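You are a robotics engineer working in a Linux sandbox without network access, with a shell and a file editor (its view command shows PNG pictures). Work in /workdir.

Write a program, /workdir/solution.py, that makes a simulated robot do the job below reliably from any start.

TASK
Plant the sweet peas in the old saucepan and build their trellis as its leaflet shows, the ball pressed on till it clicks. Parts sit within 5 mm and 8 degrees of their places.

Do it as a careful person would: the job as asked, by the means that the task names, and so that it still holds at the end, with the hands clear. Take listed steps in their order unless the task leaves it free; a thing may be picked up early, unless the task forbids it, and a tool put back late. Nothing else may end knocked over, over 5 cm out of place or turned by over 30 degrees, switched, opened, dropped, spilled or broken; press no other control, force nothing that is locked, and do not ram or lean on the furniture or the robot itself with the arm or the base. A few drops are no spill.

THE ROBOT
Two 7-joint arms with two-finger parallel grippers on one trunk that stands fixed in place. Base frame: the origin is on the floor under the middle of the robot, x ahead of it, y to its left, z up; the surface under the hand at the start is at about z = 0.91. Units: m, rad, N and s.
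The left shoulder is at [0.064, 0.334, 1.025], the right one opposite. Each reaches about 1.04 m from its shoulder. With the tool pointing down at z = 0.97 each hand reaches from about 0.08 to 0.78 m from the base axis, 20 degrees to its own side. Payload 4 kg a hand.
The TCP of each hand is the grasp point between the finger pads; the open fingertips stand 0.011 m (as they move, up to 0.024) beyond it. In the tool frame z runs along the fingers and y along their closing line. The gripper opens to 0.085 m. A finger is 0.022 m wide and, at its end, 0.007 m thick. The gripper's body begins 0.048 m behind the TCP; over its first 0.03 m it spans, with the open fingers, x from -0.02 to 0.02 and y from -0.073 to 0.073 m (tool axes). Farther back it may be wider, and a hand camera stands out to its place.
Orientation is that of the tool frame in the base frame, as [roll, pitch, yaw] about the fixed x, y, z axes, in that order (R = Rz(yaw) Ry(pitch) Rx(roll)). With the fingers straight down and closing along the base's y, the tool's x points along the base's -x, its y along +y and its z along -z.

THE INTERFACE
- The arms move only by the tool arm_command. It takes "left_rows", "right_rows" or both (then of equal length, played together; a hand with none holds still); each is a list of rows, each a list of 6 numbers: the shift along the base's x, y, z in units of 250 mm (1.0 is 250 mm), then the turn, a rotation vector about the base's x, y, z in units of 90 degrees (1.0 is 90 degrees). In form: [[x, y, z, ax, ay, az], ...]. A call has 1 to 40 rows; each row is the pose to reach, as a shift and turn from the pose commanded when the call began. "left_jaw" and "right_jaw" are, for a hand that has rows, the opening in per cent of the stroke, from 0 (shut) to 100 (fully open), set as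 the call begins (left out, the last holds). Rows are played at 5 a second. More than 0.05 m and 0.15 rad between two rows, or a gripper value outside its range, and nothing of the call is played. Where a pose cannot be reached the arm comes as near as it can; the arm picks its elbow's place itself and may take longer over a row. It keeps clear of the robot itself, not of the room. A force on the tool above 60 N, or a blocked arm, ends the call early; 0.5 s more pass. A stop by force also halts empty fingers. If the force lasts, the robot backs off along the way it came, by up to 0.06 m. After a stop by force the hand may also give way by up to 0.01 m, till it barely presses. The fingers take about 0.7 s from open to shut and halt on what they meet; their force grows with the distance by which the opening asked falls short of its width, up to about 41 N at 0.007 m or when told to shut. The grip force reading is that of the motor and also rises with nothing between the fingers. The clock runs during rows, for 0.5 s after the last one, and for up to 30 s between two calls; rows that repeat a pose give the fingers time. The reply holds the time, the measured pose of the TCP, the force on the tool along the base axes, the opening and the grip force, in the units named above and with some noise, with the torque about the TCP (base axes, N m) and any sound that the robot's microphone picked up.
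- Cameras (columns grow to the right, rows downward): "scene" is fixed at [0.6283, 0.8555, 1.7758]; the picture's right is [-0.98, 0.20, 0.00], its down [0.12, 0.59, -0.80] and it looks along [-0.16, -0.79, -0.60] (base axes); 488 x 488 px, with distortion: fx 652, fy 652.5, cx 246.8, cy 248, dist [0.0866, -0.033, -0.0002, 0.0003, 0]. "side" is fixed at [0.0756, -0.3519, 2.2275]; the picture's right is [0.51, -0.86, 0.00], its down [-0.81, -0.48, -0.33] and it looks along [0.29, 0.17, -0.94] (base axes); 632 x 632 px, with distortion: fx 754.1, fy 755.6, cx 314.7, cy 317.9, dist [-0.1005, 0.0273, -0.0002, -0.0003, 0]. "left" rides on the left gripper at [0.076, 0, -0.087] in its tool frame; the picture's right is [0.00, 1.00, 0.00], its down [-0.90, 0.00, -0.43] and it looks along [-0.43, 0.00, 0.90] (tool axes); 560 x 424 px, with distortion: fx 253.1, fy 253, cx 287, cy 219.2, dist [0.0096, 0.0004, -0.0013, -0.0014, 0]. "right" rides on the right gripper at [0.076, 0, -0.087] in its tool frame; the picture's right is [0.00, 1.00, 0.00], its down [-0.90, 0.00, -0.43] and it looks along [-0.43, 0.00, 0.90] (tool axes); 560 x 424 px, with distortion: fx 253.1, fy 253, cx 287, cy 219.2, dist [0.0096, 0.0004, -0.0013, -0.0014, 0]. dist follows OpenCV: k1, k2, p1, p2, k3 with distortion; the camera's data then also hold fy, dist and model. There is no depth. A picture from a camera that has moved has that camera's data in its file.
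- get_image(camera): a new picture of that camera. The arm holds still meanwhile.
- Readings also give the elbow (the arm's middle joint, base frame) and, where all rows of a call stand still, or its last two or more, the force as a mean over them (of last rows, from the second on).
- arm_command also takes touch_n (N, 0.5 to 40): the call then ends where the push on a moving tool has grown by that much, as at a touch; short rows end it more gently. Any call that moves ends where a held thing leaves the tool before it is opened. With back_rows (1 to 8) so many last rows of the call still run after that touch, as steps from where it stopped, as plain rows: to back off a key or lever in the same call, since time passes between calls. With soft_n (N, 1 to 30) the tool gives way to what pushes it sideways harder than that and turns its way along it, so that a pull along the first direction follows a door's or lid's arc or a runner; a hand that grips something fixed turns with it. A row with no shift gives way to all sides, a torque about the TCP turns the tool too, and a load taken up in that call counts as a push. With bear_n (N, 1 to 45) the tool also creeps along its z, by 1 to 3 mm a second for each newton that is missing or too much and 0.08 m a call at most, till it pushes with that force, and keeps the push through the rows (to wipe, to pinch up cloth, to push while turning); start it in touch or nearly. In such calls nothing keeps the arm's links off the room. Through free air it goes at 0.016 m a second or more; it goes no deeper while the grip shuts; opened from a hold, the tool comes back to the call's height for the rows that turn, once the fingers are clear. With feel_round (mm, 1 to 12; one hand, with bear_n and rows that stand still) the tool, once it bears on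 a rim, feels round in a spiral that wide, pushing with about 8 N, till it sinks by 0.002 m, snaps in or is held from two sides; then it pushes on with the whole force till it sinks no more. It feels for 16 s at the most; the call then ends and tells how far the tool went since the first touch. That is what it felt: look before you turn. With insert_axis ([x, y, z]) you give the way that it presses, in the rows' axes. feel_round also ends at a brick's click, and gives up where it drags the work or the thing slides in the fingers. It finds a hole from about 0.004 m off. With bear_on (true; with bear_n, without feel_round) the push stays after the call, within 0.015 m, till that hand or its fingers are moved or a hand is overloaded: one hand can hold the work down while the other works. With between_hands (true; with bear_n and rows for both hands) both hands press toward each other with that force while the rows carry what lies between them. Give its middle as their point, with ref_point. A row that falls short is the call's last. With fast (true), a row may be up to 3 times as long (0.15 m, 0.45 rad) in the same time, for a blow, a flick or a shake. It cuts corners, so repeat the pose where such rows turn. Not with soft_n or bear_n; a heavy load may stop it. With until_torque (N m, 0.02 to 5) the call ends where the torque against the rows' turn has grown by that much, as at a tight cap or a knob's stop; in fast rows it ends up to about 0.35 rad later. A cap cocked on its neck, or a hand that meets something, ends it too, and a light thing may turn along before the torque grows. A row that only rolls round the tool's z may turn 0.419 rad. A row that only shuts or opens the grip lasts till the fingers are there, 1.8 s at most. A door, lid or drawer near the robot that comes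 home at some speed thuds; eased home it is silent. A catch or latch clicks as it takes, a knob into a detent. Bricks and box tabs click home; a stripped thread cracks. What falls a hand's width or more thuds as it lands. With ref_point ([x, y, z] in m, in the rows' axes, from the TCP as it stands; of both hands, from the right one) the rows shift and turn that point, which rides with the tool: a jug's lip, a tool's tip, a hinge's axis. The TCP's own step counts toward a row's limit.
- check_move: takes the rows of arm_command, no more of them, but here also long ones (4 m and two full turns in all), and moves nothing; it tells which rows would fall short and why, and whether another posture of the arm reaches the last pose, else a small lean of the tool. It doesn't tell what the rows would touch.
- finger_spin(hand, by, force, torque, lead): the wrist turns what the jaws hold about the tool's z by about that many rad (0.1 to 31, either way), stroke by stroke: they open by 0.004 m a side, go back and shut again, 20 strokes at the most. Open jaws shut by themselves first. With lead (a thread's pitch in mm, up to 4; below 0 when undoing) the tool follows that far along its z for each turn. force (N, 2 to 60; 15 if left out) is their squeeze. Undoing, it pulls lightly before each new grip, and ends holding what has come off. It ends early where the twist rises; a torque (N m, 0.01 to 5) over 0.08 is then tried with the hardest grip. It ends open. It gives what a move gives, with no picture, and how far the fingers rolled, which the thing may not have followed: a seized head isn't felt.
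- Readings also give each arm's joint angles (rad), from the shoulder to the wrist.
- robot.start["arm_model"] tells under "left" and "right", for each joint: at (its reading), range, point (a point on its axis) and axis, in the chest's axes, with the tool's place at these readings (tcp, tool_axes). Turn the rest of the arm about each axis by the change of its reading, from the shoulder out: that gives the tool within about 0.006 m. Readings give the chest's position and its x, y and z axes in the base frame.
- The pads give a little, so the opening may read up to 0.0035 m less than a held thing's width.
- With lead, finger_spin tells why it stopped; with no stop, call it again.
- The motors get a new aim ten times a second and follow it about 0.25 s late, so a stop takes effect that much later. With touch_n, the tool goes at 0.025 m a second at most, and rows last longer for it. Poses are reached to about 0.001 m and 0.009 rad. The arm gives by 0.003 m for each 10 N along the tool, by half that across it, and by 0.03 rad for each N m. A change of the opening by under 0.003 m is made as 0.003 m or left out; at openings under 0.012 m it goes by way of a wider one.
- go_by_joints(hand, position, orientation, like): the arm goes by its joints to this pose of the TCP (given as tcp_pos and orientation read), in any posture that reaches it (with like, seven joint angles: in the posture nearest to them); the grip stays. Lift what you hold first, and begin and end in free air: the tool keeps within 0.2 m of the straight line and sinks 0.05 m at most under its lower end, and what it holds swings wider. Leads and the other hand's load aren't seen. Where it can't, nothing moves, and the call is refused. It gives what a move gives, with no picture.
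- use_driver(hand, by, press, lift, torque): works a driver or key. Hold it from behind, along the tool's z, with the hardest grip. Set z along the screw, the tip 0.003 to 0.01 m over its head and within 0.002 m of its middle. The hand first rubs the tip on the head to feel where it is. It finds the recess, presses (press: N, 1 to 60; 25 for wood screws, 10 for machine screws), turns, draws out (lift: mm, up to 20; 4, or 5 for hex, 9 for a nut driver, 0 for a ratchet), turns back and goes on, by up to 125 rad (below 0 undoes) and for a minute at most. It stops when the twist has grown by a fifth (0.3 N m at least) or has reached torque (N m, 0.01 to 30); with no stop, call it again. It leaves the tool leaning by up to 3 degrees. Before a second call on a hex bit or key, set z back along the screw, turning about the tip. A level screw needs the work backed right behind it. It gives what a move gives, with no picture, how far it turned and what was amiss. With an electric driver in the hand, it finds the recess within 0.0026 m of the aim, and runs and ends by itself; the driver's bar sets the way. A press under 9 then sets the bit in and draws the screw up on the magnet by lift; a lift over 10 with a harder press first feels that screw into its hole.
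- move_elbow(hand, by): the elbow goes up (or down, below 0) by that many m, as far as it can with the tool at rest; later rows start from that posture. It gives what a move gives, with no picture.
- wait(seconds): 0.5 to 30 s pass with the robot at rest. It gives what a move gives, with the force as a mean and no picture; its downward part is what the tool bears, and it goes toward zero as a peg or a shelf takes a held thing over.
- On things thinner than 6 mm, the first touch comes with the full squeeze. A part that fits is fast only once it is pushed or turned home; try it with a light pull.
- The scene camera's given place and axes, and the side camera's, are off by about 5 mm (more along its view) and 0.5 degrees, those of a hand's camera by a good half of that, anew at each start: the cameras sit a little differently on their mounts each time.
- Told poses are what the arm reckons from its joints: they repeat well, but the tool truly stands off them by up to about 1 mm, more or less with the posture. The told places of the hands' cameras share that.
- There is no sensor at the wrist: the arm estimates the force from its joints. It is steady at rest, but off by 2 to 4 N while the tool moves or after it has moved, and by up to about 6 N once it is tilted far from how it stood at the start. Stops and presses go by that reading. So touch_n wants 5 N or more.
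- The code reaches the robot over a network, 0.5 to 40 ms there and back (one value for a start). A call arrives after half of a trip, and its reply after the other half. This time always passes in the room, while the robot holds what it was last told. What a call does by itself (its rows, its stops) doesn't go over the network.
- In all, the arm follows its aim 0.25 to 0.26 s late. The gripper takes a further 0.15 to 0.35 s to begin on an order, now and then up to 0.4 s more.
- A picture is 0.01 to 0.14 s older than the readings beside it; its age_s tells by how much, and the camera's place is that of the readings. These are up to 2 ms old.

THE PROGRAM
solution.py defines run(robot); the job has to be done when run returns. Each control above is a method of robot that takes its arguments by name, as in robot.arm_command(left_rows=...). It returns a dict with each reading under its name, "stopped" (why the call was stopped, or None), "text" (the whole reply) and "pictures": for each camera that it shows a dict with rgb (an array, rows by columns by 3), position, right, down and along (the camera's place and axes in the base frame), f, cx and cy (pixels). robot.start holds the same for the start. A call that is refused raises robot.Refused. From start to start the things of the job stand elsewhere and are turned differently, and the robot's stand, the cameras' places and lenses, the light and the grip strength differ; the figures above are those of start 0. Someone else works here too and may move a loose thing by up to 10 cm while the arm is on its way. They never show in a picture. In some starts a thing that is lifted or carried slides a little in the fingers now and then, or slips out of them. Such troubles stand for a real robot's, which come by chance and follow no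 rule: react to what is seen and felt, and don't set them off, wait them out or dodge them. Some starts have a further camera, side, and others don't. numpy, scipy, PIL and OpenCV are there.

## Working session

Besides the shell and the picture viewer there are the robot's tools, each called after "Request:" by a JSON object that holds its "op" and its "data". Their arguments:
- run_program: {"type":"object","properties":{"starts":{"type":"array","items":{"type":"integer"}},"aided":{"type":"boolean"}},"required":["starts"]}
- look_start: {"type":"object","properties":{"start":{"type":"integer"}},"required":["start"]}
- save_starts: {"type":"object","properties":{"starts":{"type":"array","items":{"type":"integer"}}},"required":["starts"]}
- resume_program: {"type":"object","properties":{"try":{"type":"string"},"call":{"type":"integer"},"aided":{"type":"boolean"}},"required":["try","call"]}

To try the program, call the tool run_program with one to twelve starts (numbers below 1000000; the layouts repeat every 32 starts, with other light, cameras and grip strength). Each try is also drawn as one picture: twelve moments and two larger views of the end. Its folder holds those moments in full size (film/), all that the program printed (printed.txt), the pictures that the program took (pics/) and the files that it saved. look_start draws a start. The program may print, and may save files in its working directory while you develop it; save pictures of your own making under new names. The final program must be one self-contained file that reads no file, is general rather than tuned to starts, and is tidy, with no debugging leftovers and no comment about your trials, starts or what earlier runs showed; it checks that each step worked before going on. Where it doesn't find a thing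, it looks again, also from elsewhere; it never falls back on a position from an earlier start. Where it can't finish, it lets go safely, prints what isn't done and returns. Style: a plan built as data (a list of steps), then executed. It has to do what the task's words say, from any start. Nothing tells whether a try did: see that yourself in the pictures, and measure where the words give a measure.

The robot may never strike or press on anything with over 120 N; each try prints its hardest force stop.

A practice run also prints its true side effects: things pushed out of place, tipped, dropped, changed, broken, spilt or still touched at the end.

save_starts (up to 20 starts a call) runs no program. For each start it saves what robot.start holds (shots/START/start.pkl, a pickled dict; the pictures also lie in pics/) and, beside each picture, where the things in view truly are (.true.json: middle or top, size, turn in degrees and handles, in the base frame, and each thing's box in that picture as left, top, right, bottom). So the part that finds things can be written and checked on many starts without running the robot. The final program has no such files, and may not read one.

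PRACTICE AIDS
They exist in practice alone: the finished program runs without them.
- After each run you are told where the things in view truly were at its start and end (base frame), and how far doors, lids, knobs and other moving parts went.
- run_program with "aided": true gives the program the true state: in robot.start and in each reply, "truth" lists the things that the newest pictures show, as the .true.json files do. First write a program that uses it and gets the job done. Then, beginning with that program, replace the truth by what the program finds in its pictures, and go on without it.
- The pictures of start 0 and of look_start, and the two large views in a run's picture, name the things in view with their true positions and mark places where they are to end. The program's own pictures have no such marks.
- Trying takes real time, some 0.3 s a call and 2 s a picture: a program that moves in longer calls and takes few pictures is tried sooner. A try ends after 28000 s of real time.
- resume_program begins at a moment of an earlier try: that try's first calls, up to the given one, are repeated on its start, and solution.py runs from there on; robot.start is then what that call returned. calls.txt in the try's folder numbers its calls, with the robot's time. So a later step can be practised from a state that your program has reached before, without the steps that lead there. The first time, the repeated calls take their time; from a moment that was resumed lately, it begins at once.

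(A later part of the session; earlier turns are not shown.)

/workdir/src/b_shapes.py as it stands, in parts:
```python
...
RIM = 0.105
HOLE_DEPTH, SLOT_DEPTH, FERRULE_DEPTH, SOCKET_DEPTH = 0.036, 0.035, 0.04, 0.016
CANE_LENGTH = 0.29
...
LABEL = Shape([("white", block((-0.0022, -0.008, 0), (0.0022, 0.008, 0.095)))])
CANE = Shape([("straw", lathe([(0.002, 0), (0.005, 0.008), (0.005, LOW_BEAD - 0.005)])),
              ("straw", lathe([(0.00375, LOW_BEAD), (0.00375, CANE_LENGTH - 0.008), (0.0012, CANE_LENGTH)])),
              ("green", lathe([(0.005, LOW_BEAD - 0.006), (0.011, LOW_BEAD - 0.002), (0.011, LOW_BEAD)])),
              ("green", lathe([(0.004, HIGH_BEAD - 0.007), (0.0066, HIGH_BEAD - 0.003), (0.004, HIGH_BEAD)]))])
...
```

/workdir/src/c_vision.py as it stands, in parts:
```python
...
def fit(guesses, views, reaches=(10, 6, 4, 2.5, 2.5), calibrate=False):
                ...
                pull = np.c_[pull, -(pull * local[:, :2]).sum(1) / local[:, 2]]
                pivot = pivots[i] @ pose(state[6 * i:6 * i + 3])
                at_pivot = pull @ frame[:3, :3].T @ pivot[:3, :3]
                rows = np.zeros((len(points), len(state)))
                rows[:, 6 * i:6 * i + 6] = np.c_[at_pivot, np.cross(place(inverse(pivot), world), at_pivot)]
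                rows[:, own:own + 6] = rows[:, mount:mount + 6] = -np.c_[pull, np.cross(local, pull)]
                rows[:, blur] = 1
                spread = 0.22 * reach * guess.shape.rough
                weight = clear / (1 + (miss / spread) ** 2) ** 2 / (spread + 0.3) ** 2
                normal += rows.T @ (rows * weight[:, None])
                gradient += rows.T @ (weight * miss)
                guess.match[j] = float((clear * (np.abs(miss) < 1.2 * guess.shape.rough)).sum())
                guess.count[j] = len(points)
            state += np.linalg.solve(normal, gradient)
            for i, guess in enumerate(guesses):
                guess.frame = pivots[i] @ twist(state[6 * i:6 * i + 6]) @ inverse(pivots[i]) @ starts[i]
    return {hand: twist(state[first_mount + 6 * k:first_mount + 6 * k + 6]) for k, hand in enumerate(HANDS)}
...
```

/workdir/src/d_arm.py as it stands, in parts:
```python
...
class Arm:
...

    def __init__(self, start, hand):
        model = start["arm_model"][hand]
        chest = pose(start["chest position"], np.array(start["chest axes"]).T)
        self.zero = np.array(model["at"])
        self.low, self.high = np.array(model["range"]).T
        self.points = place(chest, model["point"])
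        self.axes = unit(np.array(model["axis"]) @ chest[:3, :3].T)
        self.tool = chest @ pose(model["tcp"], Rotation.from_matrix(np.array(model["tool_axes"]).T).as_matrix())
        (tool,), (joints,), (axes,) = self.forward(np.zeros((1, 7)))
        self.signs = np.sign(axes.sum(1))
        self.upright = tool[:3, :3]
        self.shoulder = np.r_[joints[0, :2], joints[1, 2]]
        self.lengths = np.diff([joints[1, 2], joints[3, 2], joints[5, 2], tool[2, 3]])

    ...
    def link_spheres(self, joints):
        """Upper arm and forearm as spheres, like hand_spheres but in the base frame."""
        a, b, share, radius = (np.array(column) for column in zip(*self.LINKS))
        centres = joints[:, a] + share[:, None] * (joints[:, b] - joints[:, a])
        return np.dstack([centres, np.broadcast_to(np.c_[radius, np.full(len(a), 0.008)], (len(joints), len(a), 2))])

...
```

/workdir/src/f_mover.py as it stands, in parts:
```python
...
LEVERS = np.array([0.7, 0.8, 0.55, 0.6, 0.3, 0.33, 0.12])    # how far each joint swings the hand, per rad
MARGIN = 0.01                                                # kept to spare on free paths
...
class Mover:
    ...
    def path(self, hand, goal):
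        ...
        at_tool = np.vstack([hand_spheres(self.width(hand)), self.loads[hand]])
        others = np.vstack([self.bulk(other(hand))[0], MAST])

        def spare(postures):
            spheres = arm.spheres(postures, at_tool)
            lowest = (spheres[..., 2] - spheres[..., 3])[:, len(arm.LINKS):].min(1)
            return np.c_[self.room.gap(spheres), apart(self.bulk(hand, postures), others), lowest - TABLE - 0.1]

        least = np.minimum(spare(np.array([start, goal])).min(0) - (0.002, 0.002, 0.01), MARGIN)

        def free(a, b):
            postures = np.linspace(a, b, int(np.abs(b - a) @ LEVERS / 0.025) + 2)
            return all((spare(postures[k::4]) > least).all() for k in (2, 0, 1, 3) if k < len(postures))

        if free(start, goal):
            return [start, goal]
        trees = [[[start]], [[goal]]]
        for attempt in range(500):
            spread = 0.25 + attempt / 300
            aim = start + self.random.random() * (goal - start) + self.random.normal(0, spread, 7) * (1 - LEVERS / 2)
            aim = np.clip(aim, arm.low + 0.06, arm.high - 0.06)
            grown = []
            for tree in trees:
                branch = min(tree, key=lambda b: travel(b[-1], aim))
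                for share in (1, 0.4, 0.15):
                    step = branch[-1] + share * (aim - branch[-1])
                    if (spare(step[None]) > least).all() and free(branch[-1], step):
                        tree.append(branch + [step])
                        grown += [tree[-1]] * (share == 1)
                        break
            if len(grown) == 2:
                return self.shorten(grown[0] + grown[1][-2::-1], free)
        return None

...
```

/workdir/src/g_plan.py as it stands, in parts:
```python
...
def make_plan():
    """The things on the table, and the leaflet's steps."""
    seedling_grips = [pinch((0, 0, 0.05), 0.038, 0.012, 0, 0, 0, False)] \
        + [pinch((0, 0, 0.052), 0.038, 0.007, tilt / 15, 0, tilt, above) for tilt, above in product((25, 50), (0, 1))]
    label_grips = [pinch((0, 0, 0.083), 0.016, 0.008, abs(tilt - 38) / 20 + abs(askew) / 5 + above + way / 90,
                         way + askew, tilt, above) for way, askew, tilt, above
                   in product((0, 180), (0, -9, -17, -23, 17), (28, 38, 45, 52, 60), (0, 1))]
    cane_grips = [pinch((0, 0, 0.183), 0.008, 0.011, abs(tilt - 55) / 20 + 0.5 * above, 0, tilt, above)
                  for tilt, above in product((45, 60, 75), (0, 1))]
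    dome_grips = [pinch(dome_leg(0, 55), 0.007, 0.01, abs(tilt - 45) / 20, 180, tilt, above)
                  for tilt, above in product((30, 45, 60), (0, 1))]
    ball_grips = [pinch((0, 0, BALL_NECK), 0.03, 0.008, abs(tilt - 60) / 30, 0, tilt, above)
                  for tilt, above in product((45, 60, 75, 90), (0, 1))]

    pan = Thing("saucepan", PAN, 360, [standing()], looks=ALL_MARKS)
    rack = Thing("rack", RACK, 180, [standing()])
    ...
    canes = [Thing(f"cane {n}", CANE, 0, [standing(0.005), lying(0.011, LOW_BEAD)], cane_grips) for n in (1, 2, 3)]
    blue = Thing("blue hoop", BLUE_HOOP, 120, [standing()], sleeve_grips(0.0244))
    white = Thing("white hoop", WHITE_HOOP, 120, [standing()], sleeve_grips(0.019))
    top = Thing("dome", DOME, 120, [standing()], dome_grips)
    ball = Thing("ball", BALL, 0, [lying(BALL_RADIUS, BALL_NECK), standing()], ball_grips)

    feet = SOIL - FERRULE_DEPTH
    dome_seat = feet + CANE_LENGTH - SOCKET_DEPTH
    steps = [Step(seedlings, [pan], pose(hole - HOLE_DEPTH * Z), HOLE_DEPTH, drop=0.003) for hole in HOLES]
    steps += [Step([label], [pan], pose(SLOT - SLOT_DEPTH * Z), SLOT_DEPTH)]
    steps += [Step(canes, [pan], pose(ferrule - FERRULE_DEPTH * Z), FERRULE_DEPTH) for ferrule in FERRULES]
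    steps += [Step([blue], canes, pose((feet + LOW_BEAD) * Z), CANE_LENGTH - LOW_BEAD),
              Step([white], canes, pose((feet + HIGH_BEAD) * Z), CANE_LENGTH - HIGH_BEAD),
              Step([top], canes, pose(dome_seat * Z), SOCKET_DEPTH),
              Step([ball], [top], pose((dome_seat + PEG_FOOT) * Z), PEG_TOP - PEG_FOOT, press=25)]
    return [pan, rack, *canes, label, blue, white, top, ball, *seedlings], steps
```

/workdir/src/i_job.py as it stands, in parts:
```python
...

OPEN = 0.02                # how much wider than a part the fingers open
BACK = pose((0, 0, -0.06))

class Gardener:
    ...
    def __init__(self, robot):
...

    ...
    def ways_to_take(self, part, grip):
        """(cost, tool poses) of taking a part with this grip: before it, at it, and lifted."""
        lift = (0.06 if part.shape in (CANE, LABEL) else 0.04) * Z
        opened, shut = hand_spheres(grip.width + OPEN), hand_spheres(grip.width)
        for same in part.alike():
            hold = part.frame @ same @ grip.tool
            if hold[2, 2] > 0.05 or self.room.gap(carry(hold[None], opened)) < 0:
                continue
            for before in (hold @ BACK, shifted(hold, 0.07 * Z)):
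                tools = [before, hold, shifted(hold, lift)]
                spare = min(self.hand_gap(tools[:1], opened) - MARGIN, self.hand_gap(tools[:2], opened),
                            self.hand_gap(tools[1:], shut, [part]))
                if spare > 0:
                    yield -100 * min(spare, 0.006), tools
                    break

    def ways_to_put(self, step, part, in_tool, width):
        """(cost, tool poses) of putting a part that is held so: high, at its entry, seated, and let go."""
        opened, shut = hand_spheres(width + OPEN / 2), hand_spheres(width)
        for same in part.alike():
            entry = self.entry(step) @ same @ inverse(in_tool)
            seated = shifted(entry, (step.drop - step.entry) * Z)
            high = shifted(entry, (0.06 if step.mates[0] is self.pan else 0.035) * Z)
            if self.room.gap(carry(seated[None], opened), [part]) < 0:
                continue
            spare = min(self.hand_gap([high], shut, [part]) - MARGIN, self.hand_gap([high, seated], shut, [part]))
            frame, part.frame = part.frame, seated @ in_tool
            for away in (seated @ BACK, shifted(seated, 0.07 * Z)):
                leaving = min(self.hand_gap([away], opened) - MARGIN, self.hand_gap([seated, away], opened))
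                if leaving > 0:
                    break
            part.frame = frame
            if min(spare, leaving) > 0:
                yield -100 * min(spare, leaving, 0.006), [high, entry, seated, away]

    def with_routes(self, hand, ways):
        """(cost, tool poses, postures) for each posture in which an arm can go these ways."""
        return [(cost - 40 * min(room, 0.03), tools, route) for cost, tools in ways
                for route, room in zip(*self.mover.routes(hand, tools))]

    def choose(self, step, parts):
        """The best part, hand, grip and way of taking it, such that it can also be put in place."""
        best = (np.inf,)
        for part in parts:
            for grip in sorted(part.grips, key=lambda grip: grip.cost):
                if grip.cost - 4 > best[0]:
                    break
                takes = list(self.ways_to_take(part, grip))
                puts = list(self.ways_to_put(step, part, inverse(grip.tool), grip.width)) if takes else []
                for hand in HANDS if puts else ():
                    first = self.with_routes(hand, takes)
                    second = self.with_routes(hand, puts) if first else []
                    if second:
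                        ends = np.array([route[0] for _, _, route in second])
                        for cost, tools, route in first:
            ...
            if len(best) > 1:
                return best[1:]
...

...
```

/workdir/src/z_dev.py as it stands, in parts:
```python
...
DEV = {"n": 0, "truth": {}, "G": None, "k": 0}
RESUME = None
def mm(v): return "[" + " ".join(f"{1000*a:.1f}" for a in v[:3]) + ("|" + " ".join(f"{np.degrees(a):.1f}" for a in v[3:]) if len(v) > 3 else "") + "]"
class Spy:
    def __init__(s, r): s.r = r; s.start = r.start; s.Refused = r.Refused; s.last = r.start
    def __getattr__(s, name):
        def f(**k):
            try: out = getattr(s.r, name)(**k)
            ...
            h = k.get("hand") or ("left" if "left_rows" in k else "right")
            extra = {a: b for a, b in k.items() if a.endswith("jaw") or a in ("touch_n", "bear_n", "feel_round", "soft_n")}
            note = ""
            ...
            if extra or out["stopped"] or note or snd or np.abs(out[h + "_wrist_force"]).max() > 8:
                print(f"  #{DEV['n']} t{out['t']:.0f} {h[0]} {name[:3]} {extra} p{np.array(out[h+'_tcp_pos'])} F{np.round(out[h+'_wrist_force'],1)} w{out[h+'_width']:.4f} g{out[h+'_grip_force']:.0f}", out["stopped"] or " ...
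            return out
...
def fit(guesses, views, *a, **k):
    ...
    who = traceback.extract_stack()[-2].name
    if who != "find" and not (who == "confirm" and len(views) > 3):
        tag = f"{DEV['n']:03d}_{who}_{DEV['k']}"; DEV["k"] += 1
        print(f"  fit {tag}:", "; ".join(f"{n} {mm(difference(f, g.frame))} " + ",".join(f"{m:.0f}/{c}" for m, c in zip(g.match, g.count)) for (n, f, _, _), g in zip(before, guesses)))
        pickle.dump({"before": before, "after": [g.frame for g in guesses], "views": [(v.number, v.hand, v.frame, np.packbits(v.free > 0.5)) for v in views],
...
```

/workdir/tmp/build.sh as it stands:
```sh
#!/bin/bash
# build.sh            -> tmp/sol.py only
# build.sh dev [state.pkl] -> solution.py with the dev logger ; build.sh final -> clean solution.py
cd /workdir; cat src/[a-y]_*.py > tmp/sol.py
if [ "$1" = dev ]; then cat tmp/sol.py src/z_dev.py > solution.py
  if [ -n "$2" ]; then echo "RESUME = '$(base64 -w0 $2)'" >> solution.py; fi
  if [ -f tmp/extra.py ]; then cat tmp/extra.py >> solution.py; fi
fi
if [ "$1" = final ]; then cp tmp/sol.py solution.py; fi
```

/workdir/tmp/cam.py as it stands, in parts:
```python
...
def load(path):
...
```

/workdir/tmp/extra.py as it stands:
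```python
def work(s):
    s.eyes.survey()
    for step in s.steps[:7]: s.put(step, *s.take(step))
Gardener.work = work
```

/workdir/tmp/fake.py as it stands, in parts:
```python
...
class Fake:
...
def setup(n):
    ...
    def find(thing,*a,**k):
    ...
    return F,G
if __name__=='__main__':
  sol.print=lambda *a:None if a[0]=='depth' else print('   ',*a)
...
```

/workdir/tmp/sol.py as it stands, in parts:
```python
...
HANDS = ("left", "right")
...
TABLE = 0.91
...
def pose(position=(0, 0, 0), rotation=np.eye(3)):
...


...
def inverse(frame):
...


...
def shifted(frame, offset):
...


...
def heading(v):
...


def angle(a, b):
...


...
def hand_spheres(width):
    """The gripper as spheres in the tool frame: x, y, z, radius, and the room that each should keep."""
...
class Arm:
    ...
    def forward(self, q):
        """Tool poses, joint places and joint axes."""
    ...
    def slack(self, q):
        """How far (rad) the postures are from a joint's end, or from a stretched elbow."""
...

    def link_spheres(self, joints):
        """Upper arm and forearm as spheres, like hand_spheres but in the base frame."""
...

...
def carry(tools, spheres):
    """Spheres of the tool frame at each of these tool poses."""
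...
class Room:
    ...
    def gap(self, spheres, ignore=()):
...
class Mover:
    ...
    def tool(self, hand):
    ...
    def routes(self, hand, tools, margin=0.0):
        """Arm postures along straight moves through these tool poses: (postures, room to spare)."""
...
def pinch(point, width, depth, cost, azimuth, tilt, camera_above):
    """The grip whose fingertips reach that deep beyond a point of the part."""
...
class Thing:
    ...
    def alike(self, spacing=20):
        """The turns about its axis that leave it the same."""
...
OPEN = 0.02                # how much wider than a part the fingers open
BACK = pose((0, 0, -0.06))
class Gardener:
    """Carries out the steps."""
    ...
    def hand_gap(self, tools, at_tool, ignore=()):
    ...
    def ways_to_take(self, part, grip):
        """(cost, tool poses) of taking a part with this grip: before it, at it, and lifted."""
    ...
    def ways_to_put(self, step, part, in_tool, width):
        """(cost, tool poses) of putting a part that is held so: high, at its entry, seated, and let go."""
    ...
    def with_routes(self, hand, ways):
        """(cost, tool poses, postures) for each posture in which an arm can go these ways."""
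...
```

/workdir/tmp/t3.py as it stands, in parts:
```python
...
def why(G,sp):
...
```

```bash
cd /workdir; cut -c1-230 runs/006*/printed.txt | head -120
```

```text
  fit 008_find_racked_0: CANE [-0.4 -1.1 0.1|-0.2 0.2 -5.7] 61/94,154/182,128/183,123/143
  fit 008_find_racked_1: CANE [-0.1 -1.1 0.2|-0.1 0.0 1.5] 14/62,141/187,43/157,118/138
  fit 008_find_racked_2: CANE [-0.6 -0.4 0.0|0.0 0.1 1.8] 15/34,39/65,55/122,119/139
  fit 008_find_racked_3: CANE [5.0 1.7 0.0|0.1 -0.2 0.3] 0/2,0/2,35/97,0/146
  fit 008_find_racked_4: CANE [-0.7 -0.9 0.1|-0.1 0.6 -9.4] 14/30,146/190,13/60,122/138
  fit 008_find_racked_5: CANE [-0.6 -0.4 0.0|0.0 0.0 3.2] 15/33,39/65,47/96,119/139
  fit 008_find_racked_6: CANE [4.8 0.9 -0.0|0.1 -0.1 2.6] 0/2,0/2,29/87,0/148
  fit 008_find_racked_7: CANE [-0.4 -0.5 0.0|0.0 -0.0 -1.2] 13/14,40/65,35/38,119/141
  fit 008_find_racked_8: CANE [4.6 1.6 -0.0|0.0 -0.0 0.2] 0/0,0/2,18/33,0/148
  fit 008_find_racked_9: LABEL [1.4 -2.3 0.0|0.1 0.0 -0.2] 0/0,2/5,0/0,26/26
  fit 008_find_sleeves_10: BLUE_HOOP [-0.0 -0.0 -0.1|-0.0 0.0 -0.8] 84/180,69/131,87/206,0/0
  fit 008_find_sleeves_11: BLUE_HOOP [-0.3 -0.1 -0.1|-0.0 0.0 -2.2] 82/185,59/133,90/211,0/0
  fit 008_find_sleeves_12: BLUE_HOOP [-0.1 -0.1 -0.1|-0.0 0.0 -1.1] 79/183,60/129,87/207,0/0
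  fit 008_find_sleeves_13: BLUE_HOOP [-0.1 -0.1 -0.1|-0.0 0.0 0.9] 78/184,56/135,81/205,0/0
  fit 008_find_sleeves_14: BLUE_HOOP [-0.2 -0.1 -0.1|0.0 0.0 -0.7] 81/181,47/132,91/208,0/0
  fit 008_find_sleeves_15: BLUE_HOOP [-0.1 -0.1 -0.1|0.0 0.0 0.5] 85/180,53/127,91/212,0/0
  fit 008_find_sleeves_16: BLUE_HOOP [-0.4 -0.0 -0.1|-0.0 0.0 -0.6] 89/184,33/122,104/216,0/0
  fit 008_find_sleeves_17: BLUE_HOOP [-1.0 0.0 -0.1|0.0 0.0 0.5] 92/184,10/124,111/217,0/0
  fit 008_find_sleeves_18: BLUE_HOOP [-0.4 0.1 -0.0|-0.0 0.0 0.5] 97/188,64/132,115/216,0/0
  fit 008_find_sleeves_19: BLUE_HOOP [-0.1 0.1 -0.1|-0.0 0.0 0.7] 104/184,76/135,124/210,0/0
  fit 008_find_sleeves_20: BLUE_HOOP [0.0 0.1 -0.1|0.0 0.0 -0.5] 118/182,91/137,128/206,0/0
  fit 008_find_sleeves_21: BLUE_HOOP [0.2 -0.1 -0.2|0.0 0.0 0.4] 147/185,105/133,153/207,0/0
  fit 008_find_sleeves_22: BLUE_HOOP [0.1 0.0 -0.2|0.0 0.0 -2.7] 119/184,87/134,137/215,0/0
  fit 008_find_sleeves_23: BLUE_HOOP [0.0 0.0 -0.1|-0.0 0.0 -0.7] 100/187,76/133,120/209,0/0
  fit 008_find_sleeves_24: BLUE_HOOP [-0.0 0.0 -0.1|-0.0 0.0 -0.8] 87/181,69/140,100/207,0/0
  fit 008_find_sleeves_25: WHITE_HOOP [-0.0 0.1 -0.3|0.0 0.0 -0.2] 163/273,225/329,204/332,155/232
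  fit 008_find_sleeves_26: WHITE_HOOP [-0.0 0.1 -0.2|0.0 -0.0 -0.2] 166/277,223/327,195/329,152/230
  fit 008_find_sleeves_27: WHITE_HOOP [0.0 0.0 -0.3|0.0 -0.0 0.5] 168/273,225/327,196/328,152/227
  fit 008_find_sleeves_28: WHITE_HOOP [0.1 0.1 -0.3|0.0 -0.0 0.1] 161/272,225/330,198/325,153/224
  fit 008_find_sleeves_29: WHITE_HOOP [0.0 0.0 -0.3|0.1 -0.0 -0.4] 158/268,229/330,197/328,150/233
  fit 008_find_sleeves_30: WHITE_HOOP [0.0 -0.0 -0.3|0.1 -0.0 0.9] 158/267,224/332,190/321,148/229
  fit 008_find_sleeves_31: WHITE_HOOP [0.0 -0.0 -0.3|0.1 0.0 0.1] 174/264,226/333,194/319,152/230
  fit 008_find_sleeves_32: WHITE_HOOP [0.0 -0.0 -0.3|0.0 0.0 1.2] 199/265,252/328,221/310,173/228
  fit 008_find_sleeves_33: WHITE_HOOP [0.1 -0.1 -0.3|0.0 0.0 -0.5] 242/266,314/333,278/323,204/225
  fit 008_find_sleeves_34: WHITE_HOOP [0.0 0.1 -0.2|0.1 0.0 -1.5] 198/268,252/333,226/327,172/227
  fit 008_find_sleeves_35: WHITE_HOOP [0.0 0.1 -0.2|0.0 0.0 -0.0] 172/266,227/332,201/330,155/232
  fit 008_find_sleeves_36: WHITE_HOOP [-0.0 0.2 -0.2|0.0 0.0 0.1] 164/272,232/332,187/323,157/232
  fit 008_find_sleeves_37: WHITE_HOOP [-0.0 0.1 -0.2|0.0 0.0 -0.3] 165/273,228/329,196/323,156/231
  fit 008_find_sleeves_38: WHITE_HOOP [-0.0 0.1 -0.3|0.0 0.0 0.0] 167/273,227/323,197/326,148/229
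  fit 008_find_sleeves_39: WHITE_HOOP [-0.0 0.1 -0.3|0.0 0.0 -1.1] 166/273,229/329,201/329,149/225
  #19 t44 r go_ {} p[ 0.4685 -0.1617  1.1177] F[-1.  -0.2  0. ] w0.0851 g0  qerr 0.11
  fit 028_survey_40: ALL_MARKS [-1.8 0.3 0.1|-0.1 -0.0 -0.2] 103/134,81/87,120/143,176/180,277/315,244/279,219/271,218/257,285/314,230/261,279/298,247/287; BLUE_HOOP [-1.1 -0.7 0.2|0.0 0.1 0.3] 145/179,105/134,156/209,0/0,113/181,
wall -0.5140000000000001 back 0.6680000000000001 mounts {'left': '[1.1 -1.0 -1.7|-0.1 -0.2 0.0]', 'right': '[0.7 -2.7 0.5|0.2 -0.0 0.1]'}
   saucepan: err[0.1 0.1 0.5] true z[0.91, 1.015] tilt 0 yaw -85.0 (mine -85.4)
   rack: err[-0.3 -1.0 -0.0] true z[0.91, 0.95] tilt 0 yaw -78.0 (mine -77.6)
   cane 1: err[-0.4 -1.1 0.4] true z[0.915, 1.205] tilt 0 yaw -77.0 (mine -85.6)
   cane 2: err[-0.8 -0.9 0.4] true z[0.915, 1.205] tilt 0 yaw -77.0 (mine -87.0)
   cane 3: err[-0.7 -0.8 0.3] true z[0.915, 1.205] tilt 0 yaw -77.0 (mine -79.3)
   label: err[-0.4 -0.4 0.0] true z[0.915, 1.01] tilt 0 yaw -78.0 (mine -75.6)
   blue hoop: err[-6.0 3.6 -0.5] true z[0.91, 0.926] tilt 0 yaw -73.0 (mine 47.1)
   white hoop: err[1.5 3.3 -1.1] true z[0.91, 0.926] tilt 0 yaw 177.0 (mine -63.0)
   dome: err[0.8 1.0 -0.5] true z[0.91, 0.986] tilt 0 yaw -83.0 (mine -83.4)
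   ball: err[0.2 1.0 0.8] true z[0.91, 0.94] tilt 90 yaw -154.0 (mine -57.7)
   seedling 1: err[-0.6 0.8 0.5] true z[0.91, 0.992] tilt 0 yaw -93.0 (mine -105.3)
   seedling 2: err[-0.5 -2.3 0.6] true z[0.91, 0.992] tilt 0 yaw -175.0 (mine -85.4)
   seedling 3: err[0.1 1.2 0.6] true z[0.91, 0.992] tilt 0 yaw -55.0 (mine -87.4)
== survey done at call 28 t 68 cpu 13
choose seedling 3 right tilt 0 az 0 above 0 at [ 0.3342 -0.1098  0.9106]
  #29 t74 r arm {'right_jaw': 68.23529411764706} p[ 0.4047 -0.0372  1.0659] F[-0.5 -0.2 -1.2] w0.0579 g0  
  fit 032_confirm_41: SEEDLING [0.9 0.9 0.0|-0.0 -0.0 4.0] 84/95
  #34 t81 r arm {'touch_n': 8} p[ 0.3352 -0.1089  0.9715] F[-0.6  0.2 -0.5] w0.0579 g0  
  #35 t83 r arm {'right_jaw': 35.29411764705882} p[ 0.3351 -0.1089  0.9717] F[-0.7  0.1 -0.4] w0.0381 g40  
  #37 t87 r go_ {} p[ 0.403  -0.1157  1.1325] F[-0.9  0.5 -0.6] w0.0381 g40  qerr 0.08
  #39 t90 l arm {'left_jaw': 99.99999999999999} p[0.3299 0.2    1.2402] F[-0.9 -1.2  0.7] w0.0851 g0  
  fit 042_measure_42: SEEDLING [-0.0 -0.6 0.2|-0.6 0.2 -0.0] 3/14,48/86; ALL_MARKS [0.1 -0.3 0.1|-0.0 -0.0 0.0] 142/172,308/361
  fit 045_measure_43: SEEDLING [0.0 -0.5 -0.7|-0.7 0.2 -0.0] 0/6,52/89; ALL_MARKS [-0.1 0.1 0.3|0.0 -0.0 0.1] 123/156,365/472
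  #47 t100 r arm {'touch_n': 6} p[ 0.5182 -0.0635  1.0418] F[-0.7  0.   0.6] w0.0381 g39  
  #48 t102 r arm {'touch_n': 6} p[ 0.5179 -0.064   1.0142] F[-0.3  0.8 -2.1] w0.0381 g39  
depth 0.03308210508998788 None
  #51 t104 r arm {'right_jaw': 56.58823529411765} p[ 0.518  -0.0637  1.0152] F[-0.5  0.5 -1.6] w0.0480 g0  
  fit 054_check_44: SEEDLING [0.2 -0.3 4.3|-0.4 0.3 0.0] 42/45,86/96
check seedling 3 0.9333333333333333 [-0.     -0.0002  0.005  -0.01    0.0081 -0.3455]
   seedling 3: err[0.7 -0.3 4.8] true z[0.95, 1.032] tilt 0 yaw -73.0 (mine -105.1)
== seedling 3 done at call 54 t 106 cpu 16
choose seedling 2 right tilt 0 az 0 above 0 at [ 0.3295 -0.2054  0.9106]
  #55 t108 r arm {'right_jaw': 68.23529411764706} p[ 0.518  -0.0638  1.0747] F[-1.7  0.8 -0.7] w0.0579 g0  
  fit 057_confirm_45: SEEDLING [1.3 4.3 0.0|-0.0 0.0 -10.2] 90/94
  #59 t115 r arm {'touch_n': 8} p[ 0.3301 -0.2018  0.9715] F[-1.   0.6 -0.9] w0.0579 g0  
  #60 t117 r arm {'right_jaw': 35.29411764705882} p[ 0.3301 -0.2018  0.9718] F[-1.1  0.5 -0.8] w0.0378 g36  
  #64 t124 l arm {'left_jaw': 99.99999999999999} p[0.4072 0.0696 1.1301] F[-0.2 -0.2 -1.7] w0.0851 g0  
  fit 067_measure_46: SEEDLING [-0.2 0.6 1.6|0.2 0.1 -0.1] 2/6,54/88; SMALL_MARKS [0.2 0.1 -0.3|0.0 0.0 0.1] 31/37,74/83
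  fit 070_measure_47: SEEDLING [-0.7 -1.5 5.2|-1.6 0.1 0.1] 5/7,41/88; SMALL_MARKS [0.3 0.5 -0.2|0.0 -0.0 0.1] 33/42,62/74
  fit 073_measure_48: SEEDLING [-0.2 0.1 0.6|-1.0 0.0 -0.0] 3/5,38/89; SMALL_MARKS [-0.5 0.4 -0.1|-0.0 -0.0 0.4] 34/42,67/78
  #75 t132 r arm {'touch_n': 6} p[ 0.5251 -0.1322  1.0321] F[ 0.6 -1.2  0.4] w0.0378 g36  
  #76 t134 r arm {'touch_n': 6} p[ 0.5252 -0.133   1.0125] F[-0.8 -0.5  0.9] w0.0378 g36 stopped in row 7 (right hand): the force on the tool changed by as much as was asked; the commanded pose now lies on the row's line, as far a
depth 0.026512451442299412 stopped in row 7 (right hand): the force on the tool changed by as much as was asked; the commanded pose now lies on the row's line, as far along as the tool got
  #79 t136 r arm {'right_jaw': 56.23529411764706} p[ 0.5249 -0.1331  1.0133] F[-0.8 -0.5  0.6] w0.0480 g0  
  fit 082_check_49: SEEDLING [1.5 -1.3 -0.6|0.3 0.2 -0.1] 46/48,90/97
check seedling 2 0.9502625465393066 [ 0.0017 -0.0017  0.0066  0.0048 -0.004  -0.019 ]
   seedling 2: err[-0.2 -1.1 6.0] true z[0.95, 1.032] tilt 0 yaw -171.0 (mine -85.8)
== seedling 2 done at call 82 t 138 cpu 19
choose seedling 1 right tilt 0 az 0 above 0 at [ 0.3034 -0.0203  0.9105]
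  #83 t140 r arm {'right_jaw': 68.23529411764706} p[ 0.5243 -0.133   1.0734] F[ 0.2  0.1 -0.8] w0.0579 g0  
  fit 086_confirm_50: SEEDLING [0.1 1.9 0.0|-0.0 0.0 -8.7] 84/95
  #88 t149 r arm {'touch_n': 8} p[ 0.3043 -0.0185  0.9704] F[-1.2 -0.6 -0.1] w0.0579 g0  
  #89 t151 r arm {'right_jaw': 35.29411764705882} p[ 0.3042 -0.0185  0.9709] F[-1.7 -0.7  0.2] w0.0384 g40  
  #93 t156 l arm {'left_jaw': 99.99999999999999} p[0.3518 0.1203 1.13  ] F[-0.5 -1.5 -0.5] w0.0851 g0  
  fit 096_measure_51: SEEDLING [0.5 2.0 -3.1|0.3 0.0 -0.0] 3/10,44/87; SMALL_MARKS [0.6 -1.0 -0.1|-0.0 0.0 -0.5] 13/18,80/119
  fit 099_measure_52: SEEDLING [0.8 1.2 0.2|1.2 -0.1 -0.1] 5/13,50/90; SMALL_MARKS [-0.1 0.3 0.1|-0.0 0.0 -0.0] 16/18,65/135
  #101 t164 r arm {'touch_n': 6} p[ 0.4604 -0.104   1.0434] F[-0.4  1.5 -1. ] w0.0384 g40  
  #102 t166 r arm {'touch_n': 6} p[ 0.461  -0.1024  1.0172] F[1.7 4.4 2.1] w0.0384 g39  
depth 0.03205345598378129 None
  #105 t168 r arm {'right_jaw': 56.94117647058823} p[ 0.4611 -0.1024  1.017 ] F[0.5 0.4 1.2] w0.0483 g0  
  fit 108_check_53: SEEDLING [-0.2 -2.4 5.0|1.3 0.5 0.1] 42/51,84/94
check seedling 1 0.8888870401585356 [ 0.0006 -0.0003  0.0059  0.0246  0.0172 -1.0443]
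   seedling 1: err[0.6 0.1 4.9] true z[0.95, 1.032] tilt 0 yaw -124.0 (mine -145.1)
== seedling 1 done at call 108 t 170 cpu 22
Traceback (most recent call last):
  File "solution.py", line 1473, in run
    try: _run(Spy(robot))
         ~~~~^^^^^^^^^^^^
  File "solution.py", line 1371, in run
    Gardener(robot).work()
    ~~~~~~~~~~~~~~~~~~~~^^
  File "solution.py", line 1477, in work
    for step in s.steps[:7]: s.put(step, *s.take(step))
                                          ~~~~~~^^^^^^
  File "solution.py", line 1255, in take
    part, hand, grip, tools, route = self.choose(step, parts)
                                     ~~~~~~~~~~~^^^^^^^^^^^^^
```

```bash
cd /workdir/tmp; cat > t4.py <<'E'
from fake import *
from t3 import why
for n in (0,1,3,9,14):
    F,G=setup(n); G.room.floor=TABLE
    for t in list(G.room.things): G.eyes.find(t)
    for st in G.steps[:3]:
        p=[p for p in st.parts if not p.placed]
        if p: p[0].placed=True; p[0].frame=G.pan.frame@st.seat
    st=G.steps[3]; part=st.parts[0]; res=[]; arm=G.mover.arms['right']
    for az,tilt,(h,dep),above in product((0,-6,-12,-17,-22,-28,180,170,163),(20,26,32,38,44,50,56,62),((0.083,0.008),(0.083,0.004),(0.076,0.004)),(0,1)):
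        g=pinch((0,0,h),0.016,dep,0,az,tilt,above); hold=part.frame@g.tool; tools=[hold@pose((0,0,-0.04)),hold,shifted(hold,0.042*Z)]
        a=G.hand_gap(tools[:2],hand_spheres(0.030)); b=G.hand_gap(tools[1:],hand_spheres(0.016),[part])
        if min(a,b)<-0.004: continue
        r,sp=G.mover.routes('right',tools,-0.01)
        if len(r):
            k=sp.argmax(); L=G.room.gap(arm.link_spheres(arm.forward(r[k])[1])).min()
            res.append((min(a,b,L),f'{az}/{tilt}{"a" if above else ""}/{h}/{dep}: {a*1000:.0f},{b*1000:.0f},{L*1000:.0f},s{arm.slack(r[k]).min():.2f}'))
    res.sort(reverse=True); print(n,heading(part.frame[:3,0]).round(),len([r for r in res if r[0]>0]),'\n  ',' | '.join(r[1] for r in res[:8]),'\n  F',' | '.join([r[1] for r in res if r[1][0]=='1'][:5]))
E
python t4.py
```

```text
0 12.0 36 
   -17/50a/0.076/0.004: 5,3,26,s0.09 | -17/50/0.076/0.004: 5,3,26,s0.09 | 170/26a/0.076/0.004: 3,5,9,s0.06 | 170/26/0.076/0.004: 3,5,9,s0.06 | 170/26a/0.083/0.008: 3,3,9,s0.06 | 170/26/0.083/0.008: 3,5,9,s0.06 | -17/50a/0.083/0.004: 5,3,26,s0.11 | -17/50/0.083/0.004: 5,3,26,s0.11 
  F 170/26a/0.076/0.004: 3,5,9,s0.06 | 170/26/0.076/0.004: 3,5,9,s0.06 | 170/26a/0.083/0.008: 3,3,9,s0.06 | 170/26/0.083/0.008: 3,5,9,s0.06 | 170/20/0.083/0.004: 2,3,8,s0.09
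1 3.0 84 
   -12/62a/0.083/0.004: 7,11,40,s0.10 | -12/62/0.083/0.004: 7,11,40,s0.10 | -12/56a/0.083/0.004: 7,8,40,s0.21 | -12/56/0.083/0.004: 7,8,40,s0.21 | -17/62a/0.083/0.004: 7,7,40,s0.08 | -17/62/0.083/0.004: 7,7,40,s0.08 | -12/62a/0.083/0.008: 7,8,40,s0.10 | -12/62/0.083/0.008: 7,8,40,s0.10 
  F 
3 21.0 26 
   -22/62a/0.083/0.004: 6,3,29,s0.21 | -22/62/0.083/0.004: 6,3,29,s0.23 | -22/62a/0.076/0.004: 6,3,29,s0.22 | -22/62/0.076/0.004: 6,3,29,s0.25 | -17/56a/0.076/0.004: 7,4,3,s0.36 | -17/56a/0.083/0.004: 7,4,3,s0.37 | -17/56/0.076/0.004: 7,4,3,s0.36 | -17/56/0.083/0.004: 7,4,3,s0.37 
  F 
9 8.0 88 
   -12/62a/0.083/0.004: 7,12,40,s0.08 | -12/62/0.083/0.004: 7,12,40,s0.08 | -6/56a/0.083/0.004: 7,14,9,s0.19 | -6/56/0.083/0.004: 7,14,9,s0.19 | -6/62a/0.083/0.004: 7,17,9,s0.08 | -6/62/0.083/0.004: 7,17,9,s0.08 | -6/56a/0.083/0.008: 7,11,10,s0.19 | -6/56/0.083/0.008: 7,11,10,s0.19 
  F 
14 -3.0 69 
   0/38a/0.083/0.004: 7,9,18,s0.27 | 0/38/0.083/0.004: 7,9,18,s0.27 | 0/44a/0.083/0.004: 7,10,19,s0.14 | 0/44/0.083/0.004: 7,10,19,s0.14 | 0/38a/0.083/0.008: 7,8,18,s0.27 | 0/38/0.083/0.008: 7,8,18,s0.27 | 0/44a/0.076/0.004: 7,10,19,s0.17 | 0/44/0.076/0.004: 7,10,19,s0.17 
  F 180/26/0.083/0.008: 1,0,-1,s0.06 | 180/26/0.076/0.004: 1,1,-1,s0.07 | 180/26/0.083/0.004: 1,1,-2,s0.06 | 180/26a/0.083/0.004: -2,-2,-1,s0.05 | 180/26a/0.076/0.004: -2,-2,-1,s0.08
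```

```bash
cd /workdir; python - <<'E'
s=open('src/g_plan.py').read()
old=s[s.index("    label_grips ="):s.index("    cane_grips =")]
new='''    label_grips = [pinch((0, 0, 0.083), 0.016, 0.005, abs(tilt - 38) / 20 + abs(askew) / 6 + above + way / 60,
                         way + askew, tilt, above) for way, askew, tilt, above
                   in product((0, 180), (0, -6, -12, -17, -22, 12), range(26, 63, 6), (0, 1))]
'''
s=s.replace(old,new).replace("HOLE_DEPTH, drop=0.003","HOLE_DEPTH, drop=0.002")
open('src/g_plan.py','w').write(s)
s=open('src/b_shapes.py').read()
s=s.replace("= 0.036, 0.035, 0.04, 0.016","= 0.035, 0.035, 0.04, 0.016")
open('src/b_shapes.py','w').write(s)
s=open('src/c_vision.py').read()
s=s.replace("/ (spread + 0.3) ** 2","/ (spread + 0.3) ** 2 / guess.shape.rough")
open('src/c_vision.py','w').write(s)
s=open('src/i_job.py').read()
s=s.replace("OPEN = 0.02  ","OPEN = 0.016").replace("BACK = pose((0, 0, -0.06))","BACK = pose((0, 0, -0.05))")
s=s.replace("lift = (0.06 if part.shape in (CANE, LABEL) else 0.04) * Z","lift = 0.045 * Z")
s=s.replace("yield -100 * min(spare, 0.006), tools","yield 150 * max(0.006 - spare, 0), tools")
s=s.replace("yield -100 * min(spare, leaving, 0.006),","yield 150 * max(0.006 - min(spare, leaving), 0),")
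s=s.replace("cost - 40 * min(room, 0.03)","cost + 40 * max(0.03 - room, 0)").replace("if grip.cost - 4 > best[0]","if grip.cost + 0.8 > best[0]")
open('src/i_job.py','w').write(s)
s=open('src/z_dev.py').read()
s=s.replace('RESUME = None\n','''RESUME = None
_print = print
def print(*a, **k):
    with open("log.txt", "a") as f: _print(*a, **k, file=f)
    if not str(a[0]).startswith((" ", "==", "choose", "wall", "depth", "check")): _print(*a, **k)
''')
s=s.replace('if who != "find" and','if not who.startswith("find") and')
s=s.replace('''out["stopped"] or "", note''','''(out["stopped"] or "").split(";")[0].replace("the force on the tool changed by as much as was asked", "TOUCH"), note''')
s=s.replace('''{a: b for a, b in k.items() if a.endswith("jaw") or a in ("touch_n", "bear_n", "feel_round", "soft_n")}''','''" ".join(f"{a.split('_')[-1 if a.endswith('jaw') else 0]}={b:.0f}" for a, b in k.items() if a.endswith("jaw") or a in ("touch_n", "bear_n", "feel_round", "soft_n"))''')
s=s.replace('''print(f"  fit {tag}:", "; ".join(''','''if len(views) < 5: print(f"  fit {tag}:", "; ".join(''')
open('src/z_dev.py','w').write(s)
E
sed -i 's/s.steps\[:7\]/s.steps[:4]/' tmp/extra.py; bash tmp/build.sh dev runs/006_start0/state_108.pkl; tail -3 runs/006_start0/calls.txt
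```

```text
106 170.0 s arm_command
107 170.1 s get_image
108 170.1 s get_image
```

Request:
{"op": "resume_program", "data": {"try": "006_start0", "call": 108, "aided": true}}

```text
start 0: the program ran to its end; ended at 170 s after 0 calls; force stops 0; side effects: none; picture: runs/007_start0/film.png
truly, at the start (base frame, m): old red saucepan middle [0.496, -0.034, 0.962], turned -85.0 degrees; white trellis hoop middle [0.315, -0.343, 0.918], turned 177.0 degrees; sweet pea seedling middle [0.304, -0.021, 0.951], turned -93.0 degrees; blue trellis hoop middle [0.561, 0.131, 0.918], turned -73.0 degrees; sweet pea seedling middle [0.334, -0.111, 0.951], turned -55.0 degrees; beaded cane middle [0.477, -0.391, 1.06], turned -77.0 degrees; sweet pea label middle [0.487, -0.44, 0.962], turned -78.0 degrees; sweet pea seedling middle [0.33, -0.203, 0.951], turned -175.0 degrees; beaded cane middle [0.466, -0.342, 1.06], turned -77.0 degrees; beaded cane middle [0.455, -0.293, 1.06], turned -77.0 degrees; green trellis dome middle [0.34, 0.119, 0.948], turned -83.0 degrees; yellow ball finial middle [0.265, -0.224, 0.925], turned -154.0 degrees; cane rack middle [0.471, -0.366, 0.93], turned -78.0 degrees
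truly, at the end (base frame, m): old red saucepan middle [0.496, -0.034, 0.962], turned -85.0 degrees; white trellis hoop middle [0.315, -0.343, 0.918], turned 177.0 degrees; sweet pea seedling middle [0.462, -0.104, 0.991], turned -124.0 degrees; blue trellis hoop middle [0.561, 0.131, 0.918], turned -73.0 degrees; sweet pea seedling middle [0.518, -0.063, 0.991], turned -73.0 degrees; beaded cane middle [0.477, -0.391, 1.06], turned -77.0 degrees; sweet pea label middle [0.487, -0.44, 0.962], turned -78.0 degrees; sweet pea seedling middle [0.526, -0.132, 0.991], turned -171.0 degrees; beaded cane middle [0.466, -0.342, 1.06], turned -77.0 degrees; beaded cane middle [0.455, -0.293, 1.06], turned -77.0 degrees; green trellis dome middle [0.34, 0.119, 0.948], turned -83.0 degrees; yellow ball finial middle [0.265, -0.224, 0.925], turned -154.0 degrees; cane rack middle [0.471, -0.366, 0.93], turned -78.0 degrees; trellis leaflet middle [0.766, -0.06, 1.043], turned -90.0 degrees; small pink saucer middle [0.602, 0.33, 0.919], turned -90.0 degrees
Traceback (most recent call last):
  File "solution.py", line 1477, in run
    try: _run(Spy(robot))
         ~~~~^^^^^^^^^^^^
  File "solution.py", line 1371, in run
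    Gardener(robot).work()
    ~~~~~~~~~~~~~~~~~~~~^^
  File "solution.py", line 1482, in work
    for step in s.steps[:4]: s.put(step, *s.take(step))
                                          ~~~~~~^^^^^^
  File "solution.py", line 1255, in take
    part, hand, grip, tools, route = self.choose(step, parts)
                                     ~~~~~~~~~~~^^^^^^^^^^^^^
  File "solution.py", line 1449, in new
    out = old(s, *a, **k); after(s, a, out); return out
  File "solution.py", line 1247, in choose
    raise Trouble(f"no grip fits the {parts[0].name}")
<run_path>.Trouble: no grip fits the label
```

```bash
cd /workdir; cut -c1-200 runs/007*/log.txt | head -120
```

```text
Traceback (most recent call last):
  File "solution.py", line 1477, in run
    try: _run(Spy(robot))
         ~~~~^^^^^^^^^^^^
  File "solution.py", line 1371, in run
    Gardener(robot).work()
    ~~~~~~~~~~~~~~~~~~~~^^
  File "solution.py", line 1482, in work
    for step in s.steps[:4]: s.put(step, *s.take(step))
                                          ~~~~~~^^^^^^
  File "solution.py", line 1255, in take
    part, hand, grip, tools, route = self.choose(step, parts)
                                     ~~~~~~~~~~~^^^^^^^^^^^^^
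  File "solution.py", line 1449, in new
    out = old(s, *a, **k); after(s, a, out); return out
  File "solution.py", line 1247, in choose
    raise Trouble(f"no grip fits the {parts[0].name}")
<run_path>.Trouble: no grip fits the label
```

```bash
cd /workdir/tmp; cat > diag.py <<'E'
from fake import *
from t3 import why
import pickle
def load_state(n,f):
    F=Fake(n); G=Gardener(F); st=pickle.load(open(f,'rb')); G.room.floor,G.room.wall,G.room.back=st['room']
    for t,(fr,p,l) in zip(G.room.things,st['things']): t.frame,t.placed,t.looks=fr,p,getattr(sol,l)
    return G
def truth_state(n,k):
    F,G=setup(n); G.room.floor=TABLE
    for t in list(G.room.things): G.eyes.find(t)
    for st in G.steps[:k]:
        p=[p for p in st.parts if not p.placed]
        if p: p[0].placed=True; p[0].frame=G.pan.frame@st.seat
    return G
def report(G,st,sel=lambda g:True):
    part=[p for p in st.parts if not p.placed][0]; print(part.name,part.frame[:3,3],heading(part.frame[:3,0]).round())
    for g in filter(sel,part.grips):
        tz=g.tool[:3,:3]; takes=list(G.ways_to_take(part,g)); puts=list(G.ways_to_put(st,part,inverse(g.tool),g.width))
        op=hand_spheres(g.width+OPEN); line=f'az {heading(tz[:,2]):.0f} tilt {angle(tz[:,2],-Z):.0f} a{int(tz[2,0]>0)} takes {len(takes)} {[len(G.with_routes(x,takes)) for x in HANDS]} puts {len(puts)} {[len(G.with_routes(x,puts)) for x in HANDS]}'
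        if not takes:
            h=max([part.frame@s@g.tool for s in part.alike()],key=lambda h:G.room.gap(carry(h[None],op))[0]+0.01*h[0,2])
            line+=f' | hold {why(G,carry(h[None],op))} | back {why(G,carry((h@BACK)[None],op))} | up {why(G,carry(shifted(h,0.045*Z)[None],hand_spheres(g.width)))}'
        print(line)
if __name__=='__main__':
    G=load_state(0,'../runs/006_start0/state_108.pkl')
    report(G,G.steps[3],lambda g:g.tool[2,0]<0 and abs(heading(g.tool[:3,2])+19)<4 and 40<angle(g.tool[:3,2],-Z)<60)
E
python diag.py
```

```text
label [ 0.4865 -0.4402  0.9151] 14.0
az -17 tilt 44 a0 takes 0 [0, 0] puts 1 [36, 44] | hold 2.3 cane 3 #156 r0.0085 | back 4.9 room #82 r0.0085 | up 5.6 room #82 r0.0085
az -17 tilt 50 a0 takes 0 [0, 0] puts 1 [34, 37] | hold 3.8 room #82 r0.0085 | back 5.4 room #82 r0.0085 | up 6.0 room #82 r0.0085
az -17 tilt 56 a0 takes 0 [0, 0] puts 1 [27, 26] | hold 4.1 room #82 r0.0085 | back 5.9 room #82 r0.0085 | up 6.3 room #82 r0.0085
az -22 tilt 44 a0 takes 0 [0, 0] puts 1 [38, 40] | hold -1.9 cane 3 #156 r0.0085 | back 13.5 room #82 r0.0085 | up 4.4 cane 3 #156 r0.0085
az -22 tilt 50 a0 takes 0 [0, 0] puts 1 [34, 28] | hold 1.3 cane 3 #156 r0.0085 | back 14.9 room #82 r0.0085 | up 6.4 cane 3 #179 r0.0085
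az -22 tilt 56 a0 takes 1 [0, 0] puts 1 [33, 18]
```

```bash
cd /workdir; python - <<'E'
s=open('src/f_mover.py').read()
old=s[s.index("        least = np.minimum(spare(np.array"):s.index("        if free(start, goal):")]
new='''        ends = np.array([start, goal])
        at_ends = spare(ends) - (0.002, 0.002, 0.01)

        def allowed(postures):
            """Near an end that is itself tight, less room is asked for."""
            gained = 0.08 * np.abs(postures[:, None] - ends) @ LEVERS
            return (spare(postures) > np.minimum((at_ends + gained[..., None]).min(1), MARGIN)).all()

        def free(a, b):
            postures = np.linspace(a, b, int(np.abs(b - a) @ LEVERS / 0.025) + 2)
            return all(allowed(postures[k::4]) for k in (2, 0, 1, 3) if k < len(postures))

'''
s=s.replace(old,new).replace("if (spare(step[None]) > least).all() and free","if allowed(step[None]) and free")
open('src/f_mover.py','w').write(s)
s=open('src/d_arm.py').read()
old=s[s.index("    LINKS = "):s.index("    def __init__(self, start, hand)")]
new='''    # spheres between two joints: the joints, the share of the way, the radius and the room to keep
    LINKS = [(1, 3, k / 8, 0.056, 0.003 * k) for k in range(2, 8)] + [(3, 5, 0, 0.072, 0.025)] \\
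        + [(3, 5, k / 7, 0.052, 0.025 - 0.0025 * k) for k in range(1, 7)] + [(3, 5, 1, 0.062, 0.007)]

'''
s=s.replace(old,new).replace("a, b, share, radius = (np","a, b, share, radius, room = (np").replace("np.c_[radius, np.full(len(a), 0.008)]","np.c_[radius, room]")
open('src/d_arm.py','w').write(s)
s=open('src/i_job.py').read()
s=s.replace("self.hand_gap(tools[:1], opened) - MARGIN,","self.hand_gap(tools[:1], opened) - 0.002,").replace("self.hand_gap([high], shut, [part]) - MARGIN,","self.hand_gap([high], shut, [part]) - 0.002,").replace("self.hand_gap([away], opened) - MARGIN,","self.hand_gap([away], opened) - 0.002,")
open('src/i_job.py','w').write(s)
E
bash tmp/build.sh dev runs/006_start0/state_108.pkl; cd tmp; python diag.py
```

```text
label [ 0.4865 -0.4402  0.9151] 14.0
az -17 tilt 44 a0 takes 1 [0, 39] puts 1 [34, 42]
az -17 tilt 50 a0 takes 1 [0, 34] puts 1 [32, 37]
az -17 tilt 56 a0 takes 1 [0, 0] puts 1 [26, 26]
az -22 tilt 44 a0 takes 0 [0, 0] puts 1 [36, 38] | hold -1.9 cane 3 #156 r0.0085 | back 13.5 room #82 r0.0085 | up 4.4 cane 3 #156 r0.0085
az -22 tilt 50 a0 takes 0 [0, 0] puts 1 [34, 28] | hold 1.3 cane 3 #156 r0.0085 | back 14.9 room #82 r0.0085 | up 6.4 cane 3 #179 r0.0085
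az -22 tilt 56 a0 takes 1 [0, 0] puts 1 [32, 16]
```

Request:
{"op": "resume_program", "data": {"try": "006_start0", "call": 108, "aided": true}}

```text
start 0: the program ran to its end; ended at 183 s after 9 calls; force stops 0; side effects: none; picture: runs/008_start0/film.png
truly, at the start (base frame, m): old red saucepan middle [0.496, -0.034, 0.962], turned -85.0 degrees; white trellis hoop middle [0.315, -0.343, 0.918], turned 177.0 degrees; sweet pea seedling middle [0.304, -0.021, 0.951], turned -93.0 degrees; blue trellis hoop middle [0.561, 0.131, 0.918], turned -73.0 degrees; sweet pea seedling middle [0.334, -0.111, 0.951], turned -55.0 degrees; beaded cane middle [0.477, -0.391, 1.06], turned -77.0 degrees; sweet pea label middle [0.487, -0.44, 0.962], turned -78.0 degrees; sweet pea seedling middle [0.33, -0.203, 0.951], turned -175.0 degrees; beaded cane middle [0.466, -0.342, 1.06], turned -77.0 degrees; beaded cane middle [0.455, -0.293, 1.06], turned -77.0 degrees; green trellis dome middle [0.34, 0.119, 0.948], turned -83.0 degrees; yellow ball finial middle [0.265, -0.224, 0.925], turned -154.0 degrees; cane rack middle [0.471, -0.366, 0.93], turned -78.0 degrees
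truly, at the end (base frame, m): old red saucepan middle [0.496, -0.034, 0.962], turned -85.0 degrees; white trellis hoop middle [0.315, -0.343, 0.918], turned 177.0 degrees; sweet pea seedling middle [0.462, -0.104, 0.991], turned -124.0 degrees; blue trellis hoop middle [0.561, 0.131, 0.918], turned -73.0 degrees; sweet pea seedling middle [0.518, -0.063, 0.991], turned -73.0 degrees; beaded cane middle [0.477, -0.391, 1.06], turned -77.0 degrees; sweet pea label middle [0.487, -0.44, 0.962], turned -78.0 degrees; sweet pea seedling middle [0.526, -0.132, 0.991], turned -171.0 degrees; beaded cane middle [0.466, -0.342, 1.06], turned -77.0 degrees; beaded cane middle [0.455, -0.293, 1.06], turned -77.0 degrees; green trellis dome middle [0.34, 0.119, 0.948], turned -83.0 degrees; yellow ball finial middle [0.265, -0.224, 0.925], turned -154.0 degrees; cane rack middle [0.471, -0.366, 0.93], turned -78.0 degrees; trellis leaflet middle [0.766, -0.06, 1.043], turned -90.0 degrees; small pink saucer middle [0.602, 0.33, 0.919], turned -90.0 degrees
Traceback (most recent call last):
  File "solution.py", line 1484, in run
    try: _run(Spy(robot))
         ~~~~^^^^^^^^^^^^
  File "solution.py", line 1378, in run
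    Gardener(robot).work()
    ~~~~~~~~~~~~~~~~~~~~^^
  File "solution.py", line 1489, in work
    for step in s.steps[:4]: s.put(step, *s.take(step))
                                          ~~~~~~^^^^^^
  File "solution.py", line 1278, in take
    raise Trouble(f"the fingers met something on their way to the {part.name}")
<run_path>.Trouble: the fingers met something on their way to the label
```

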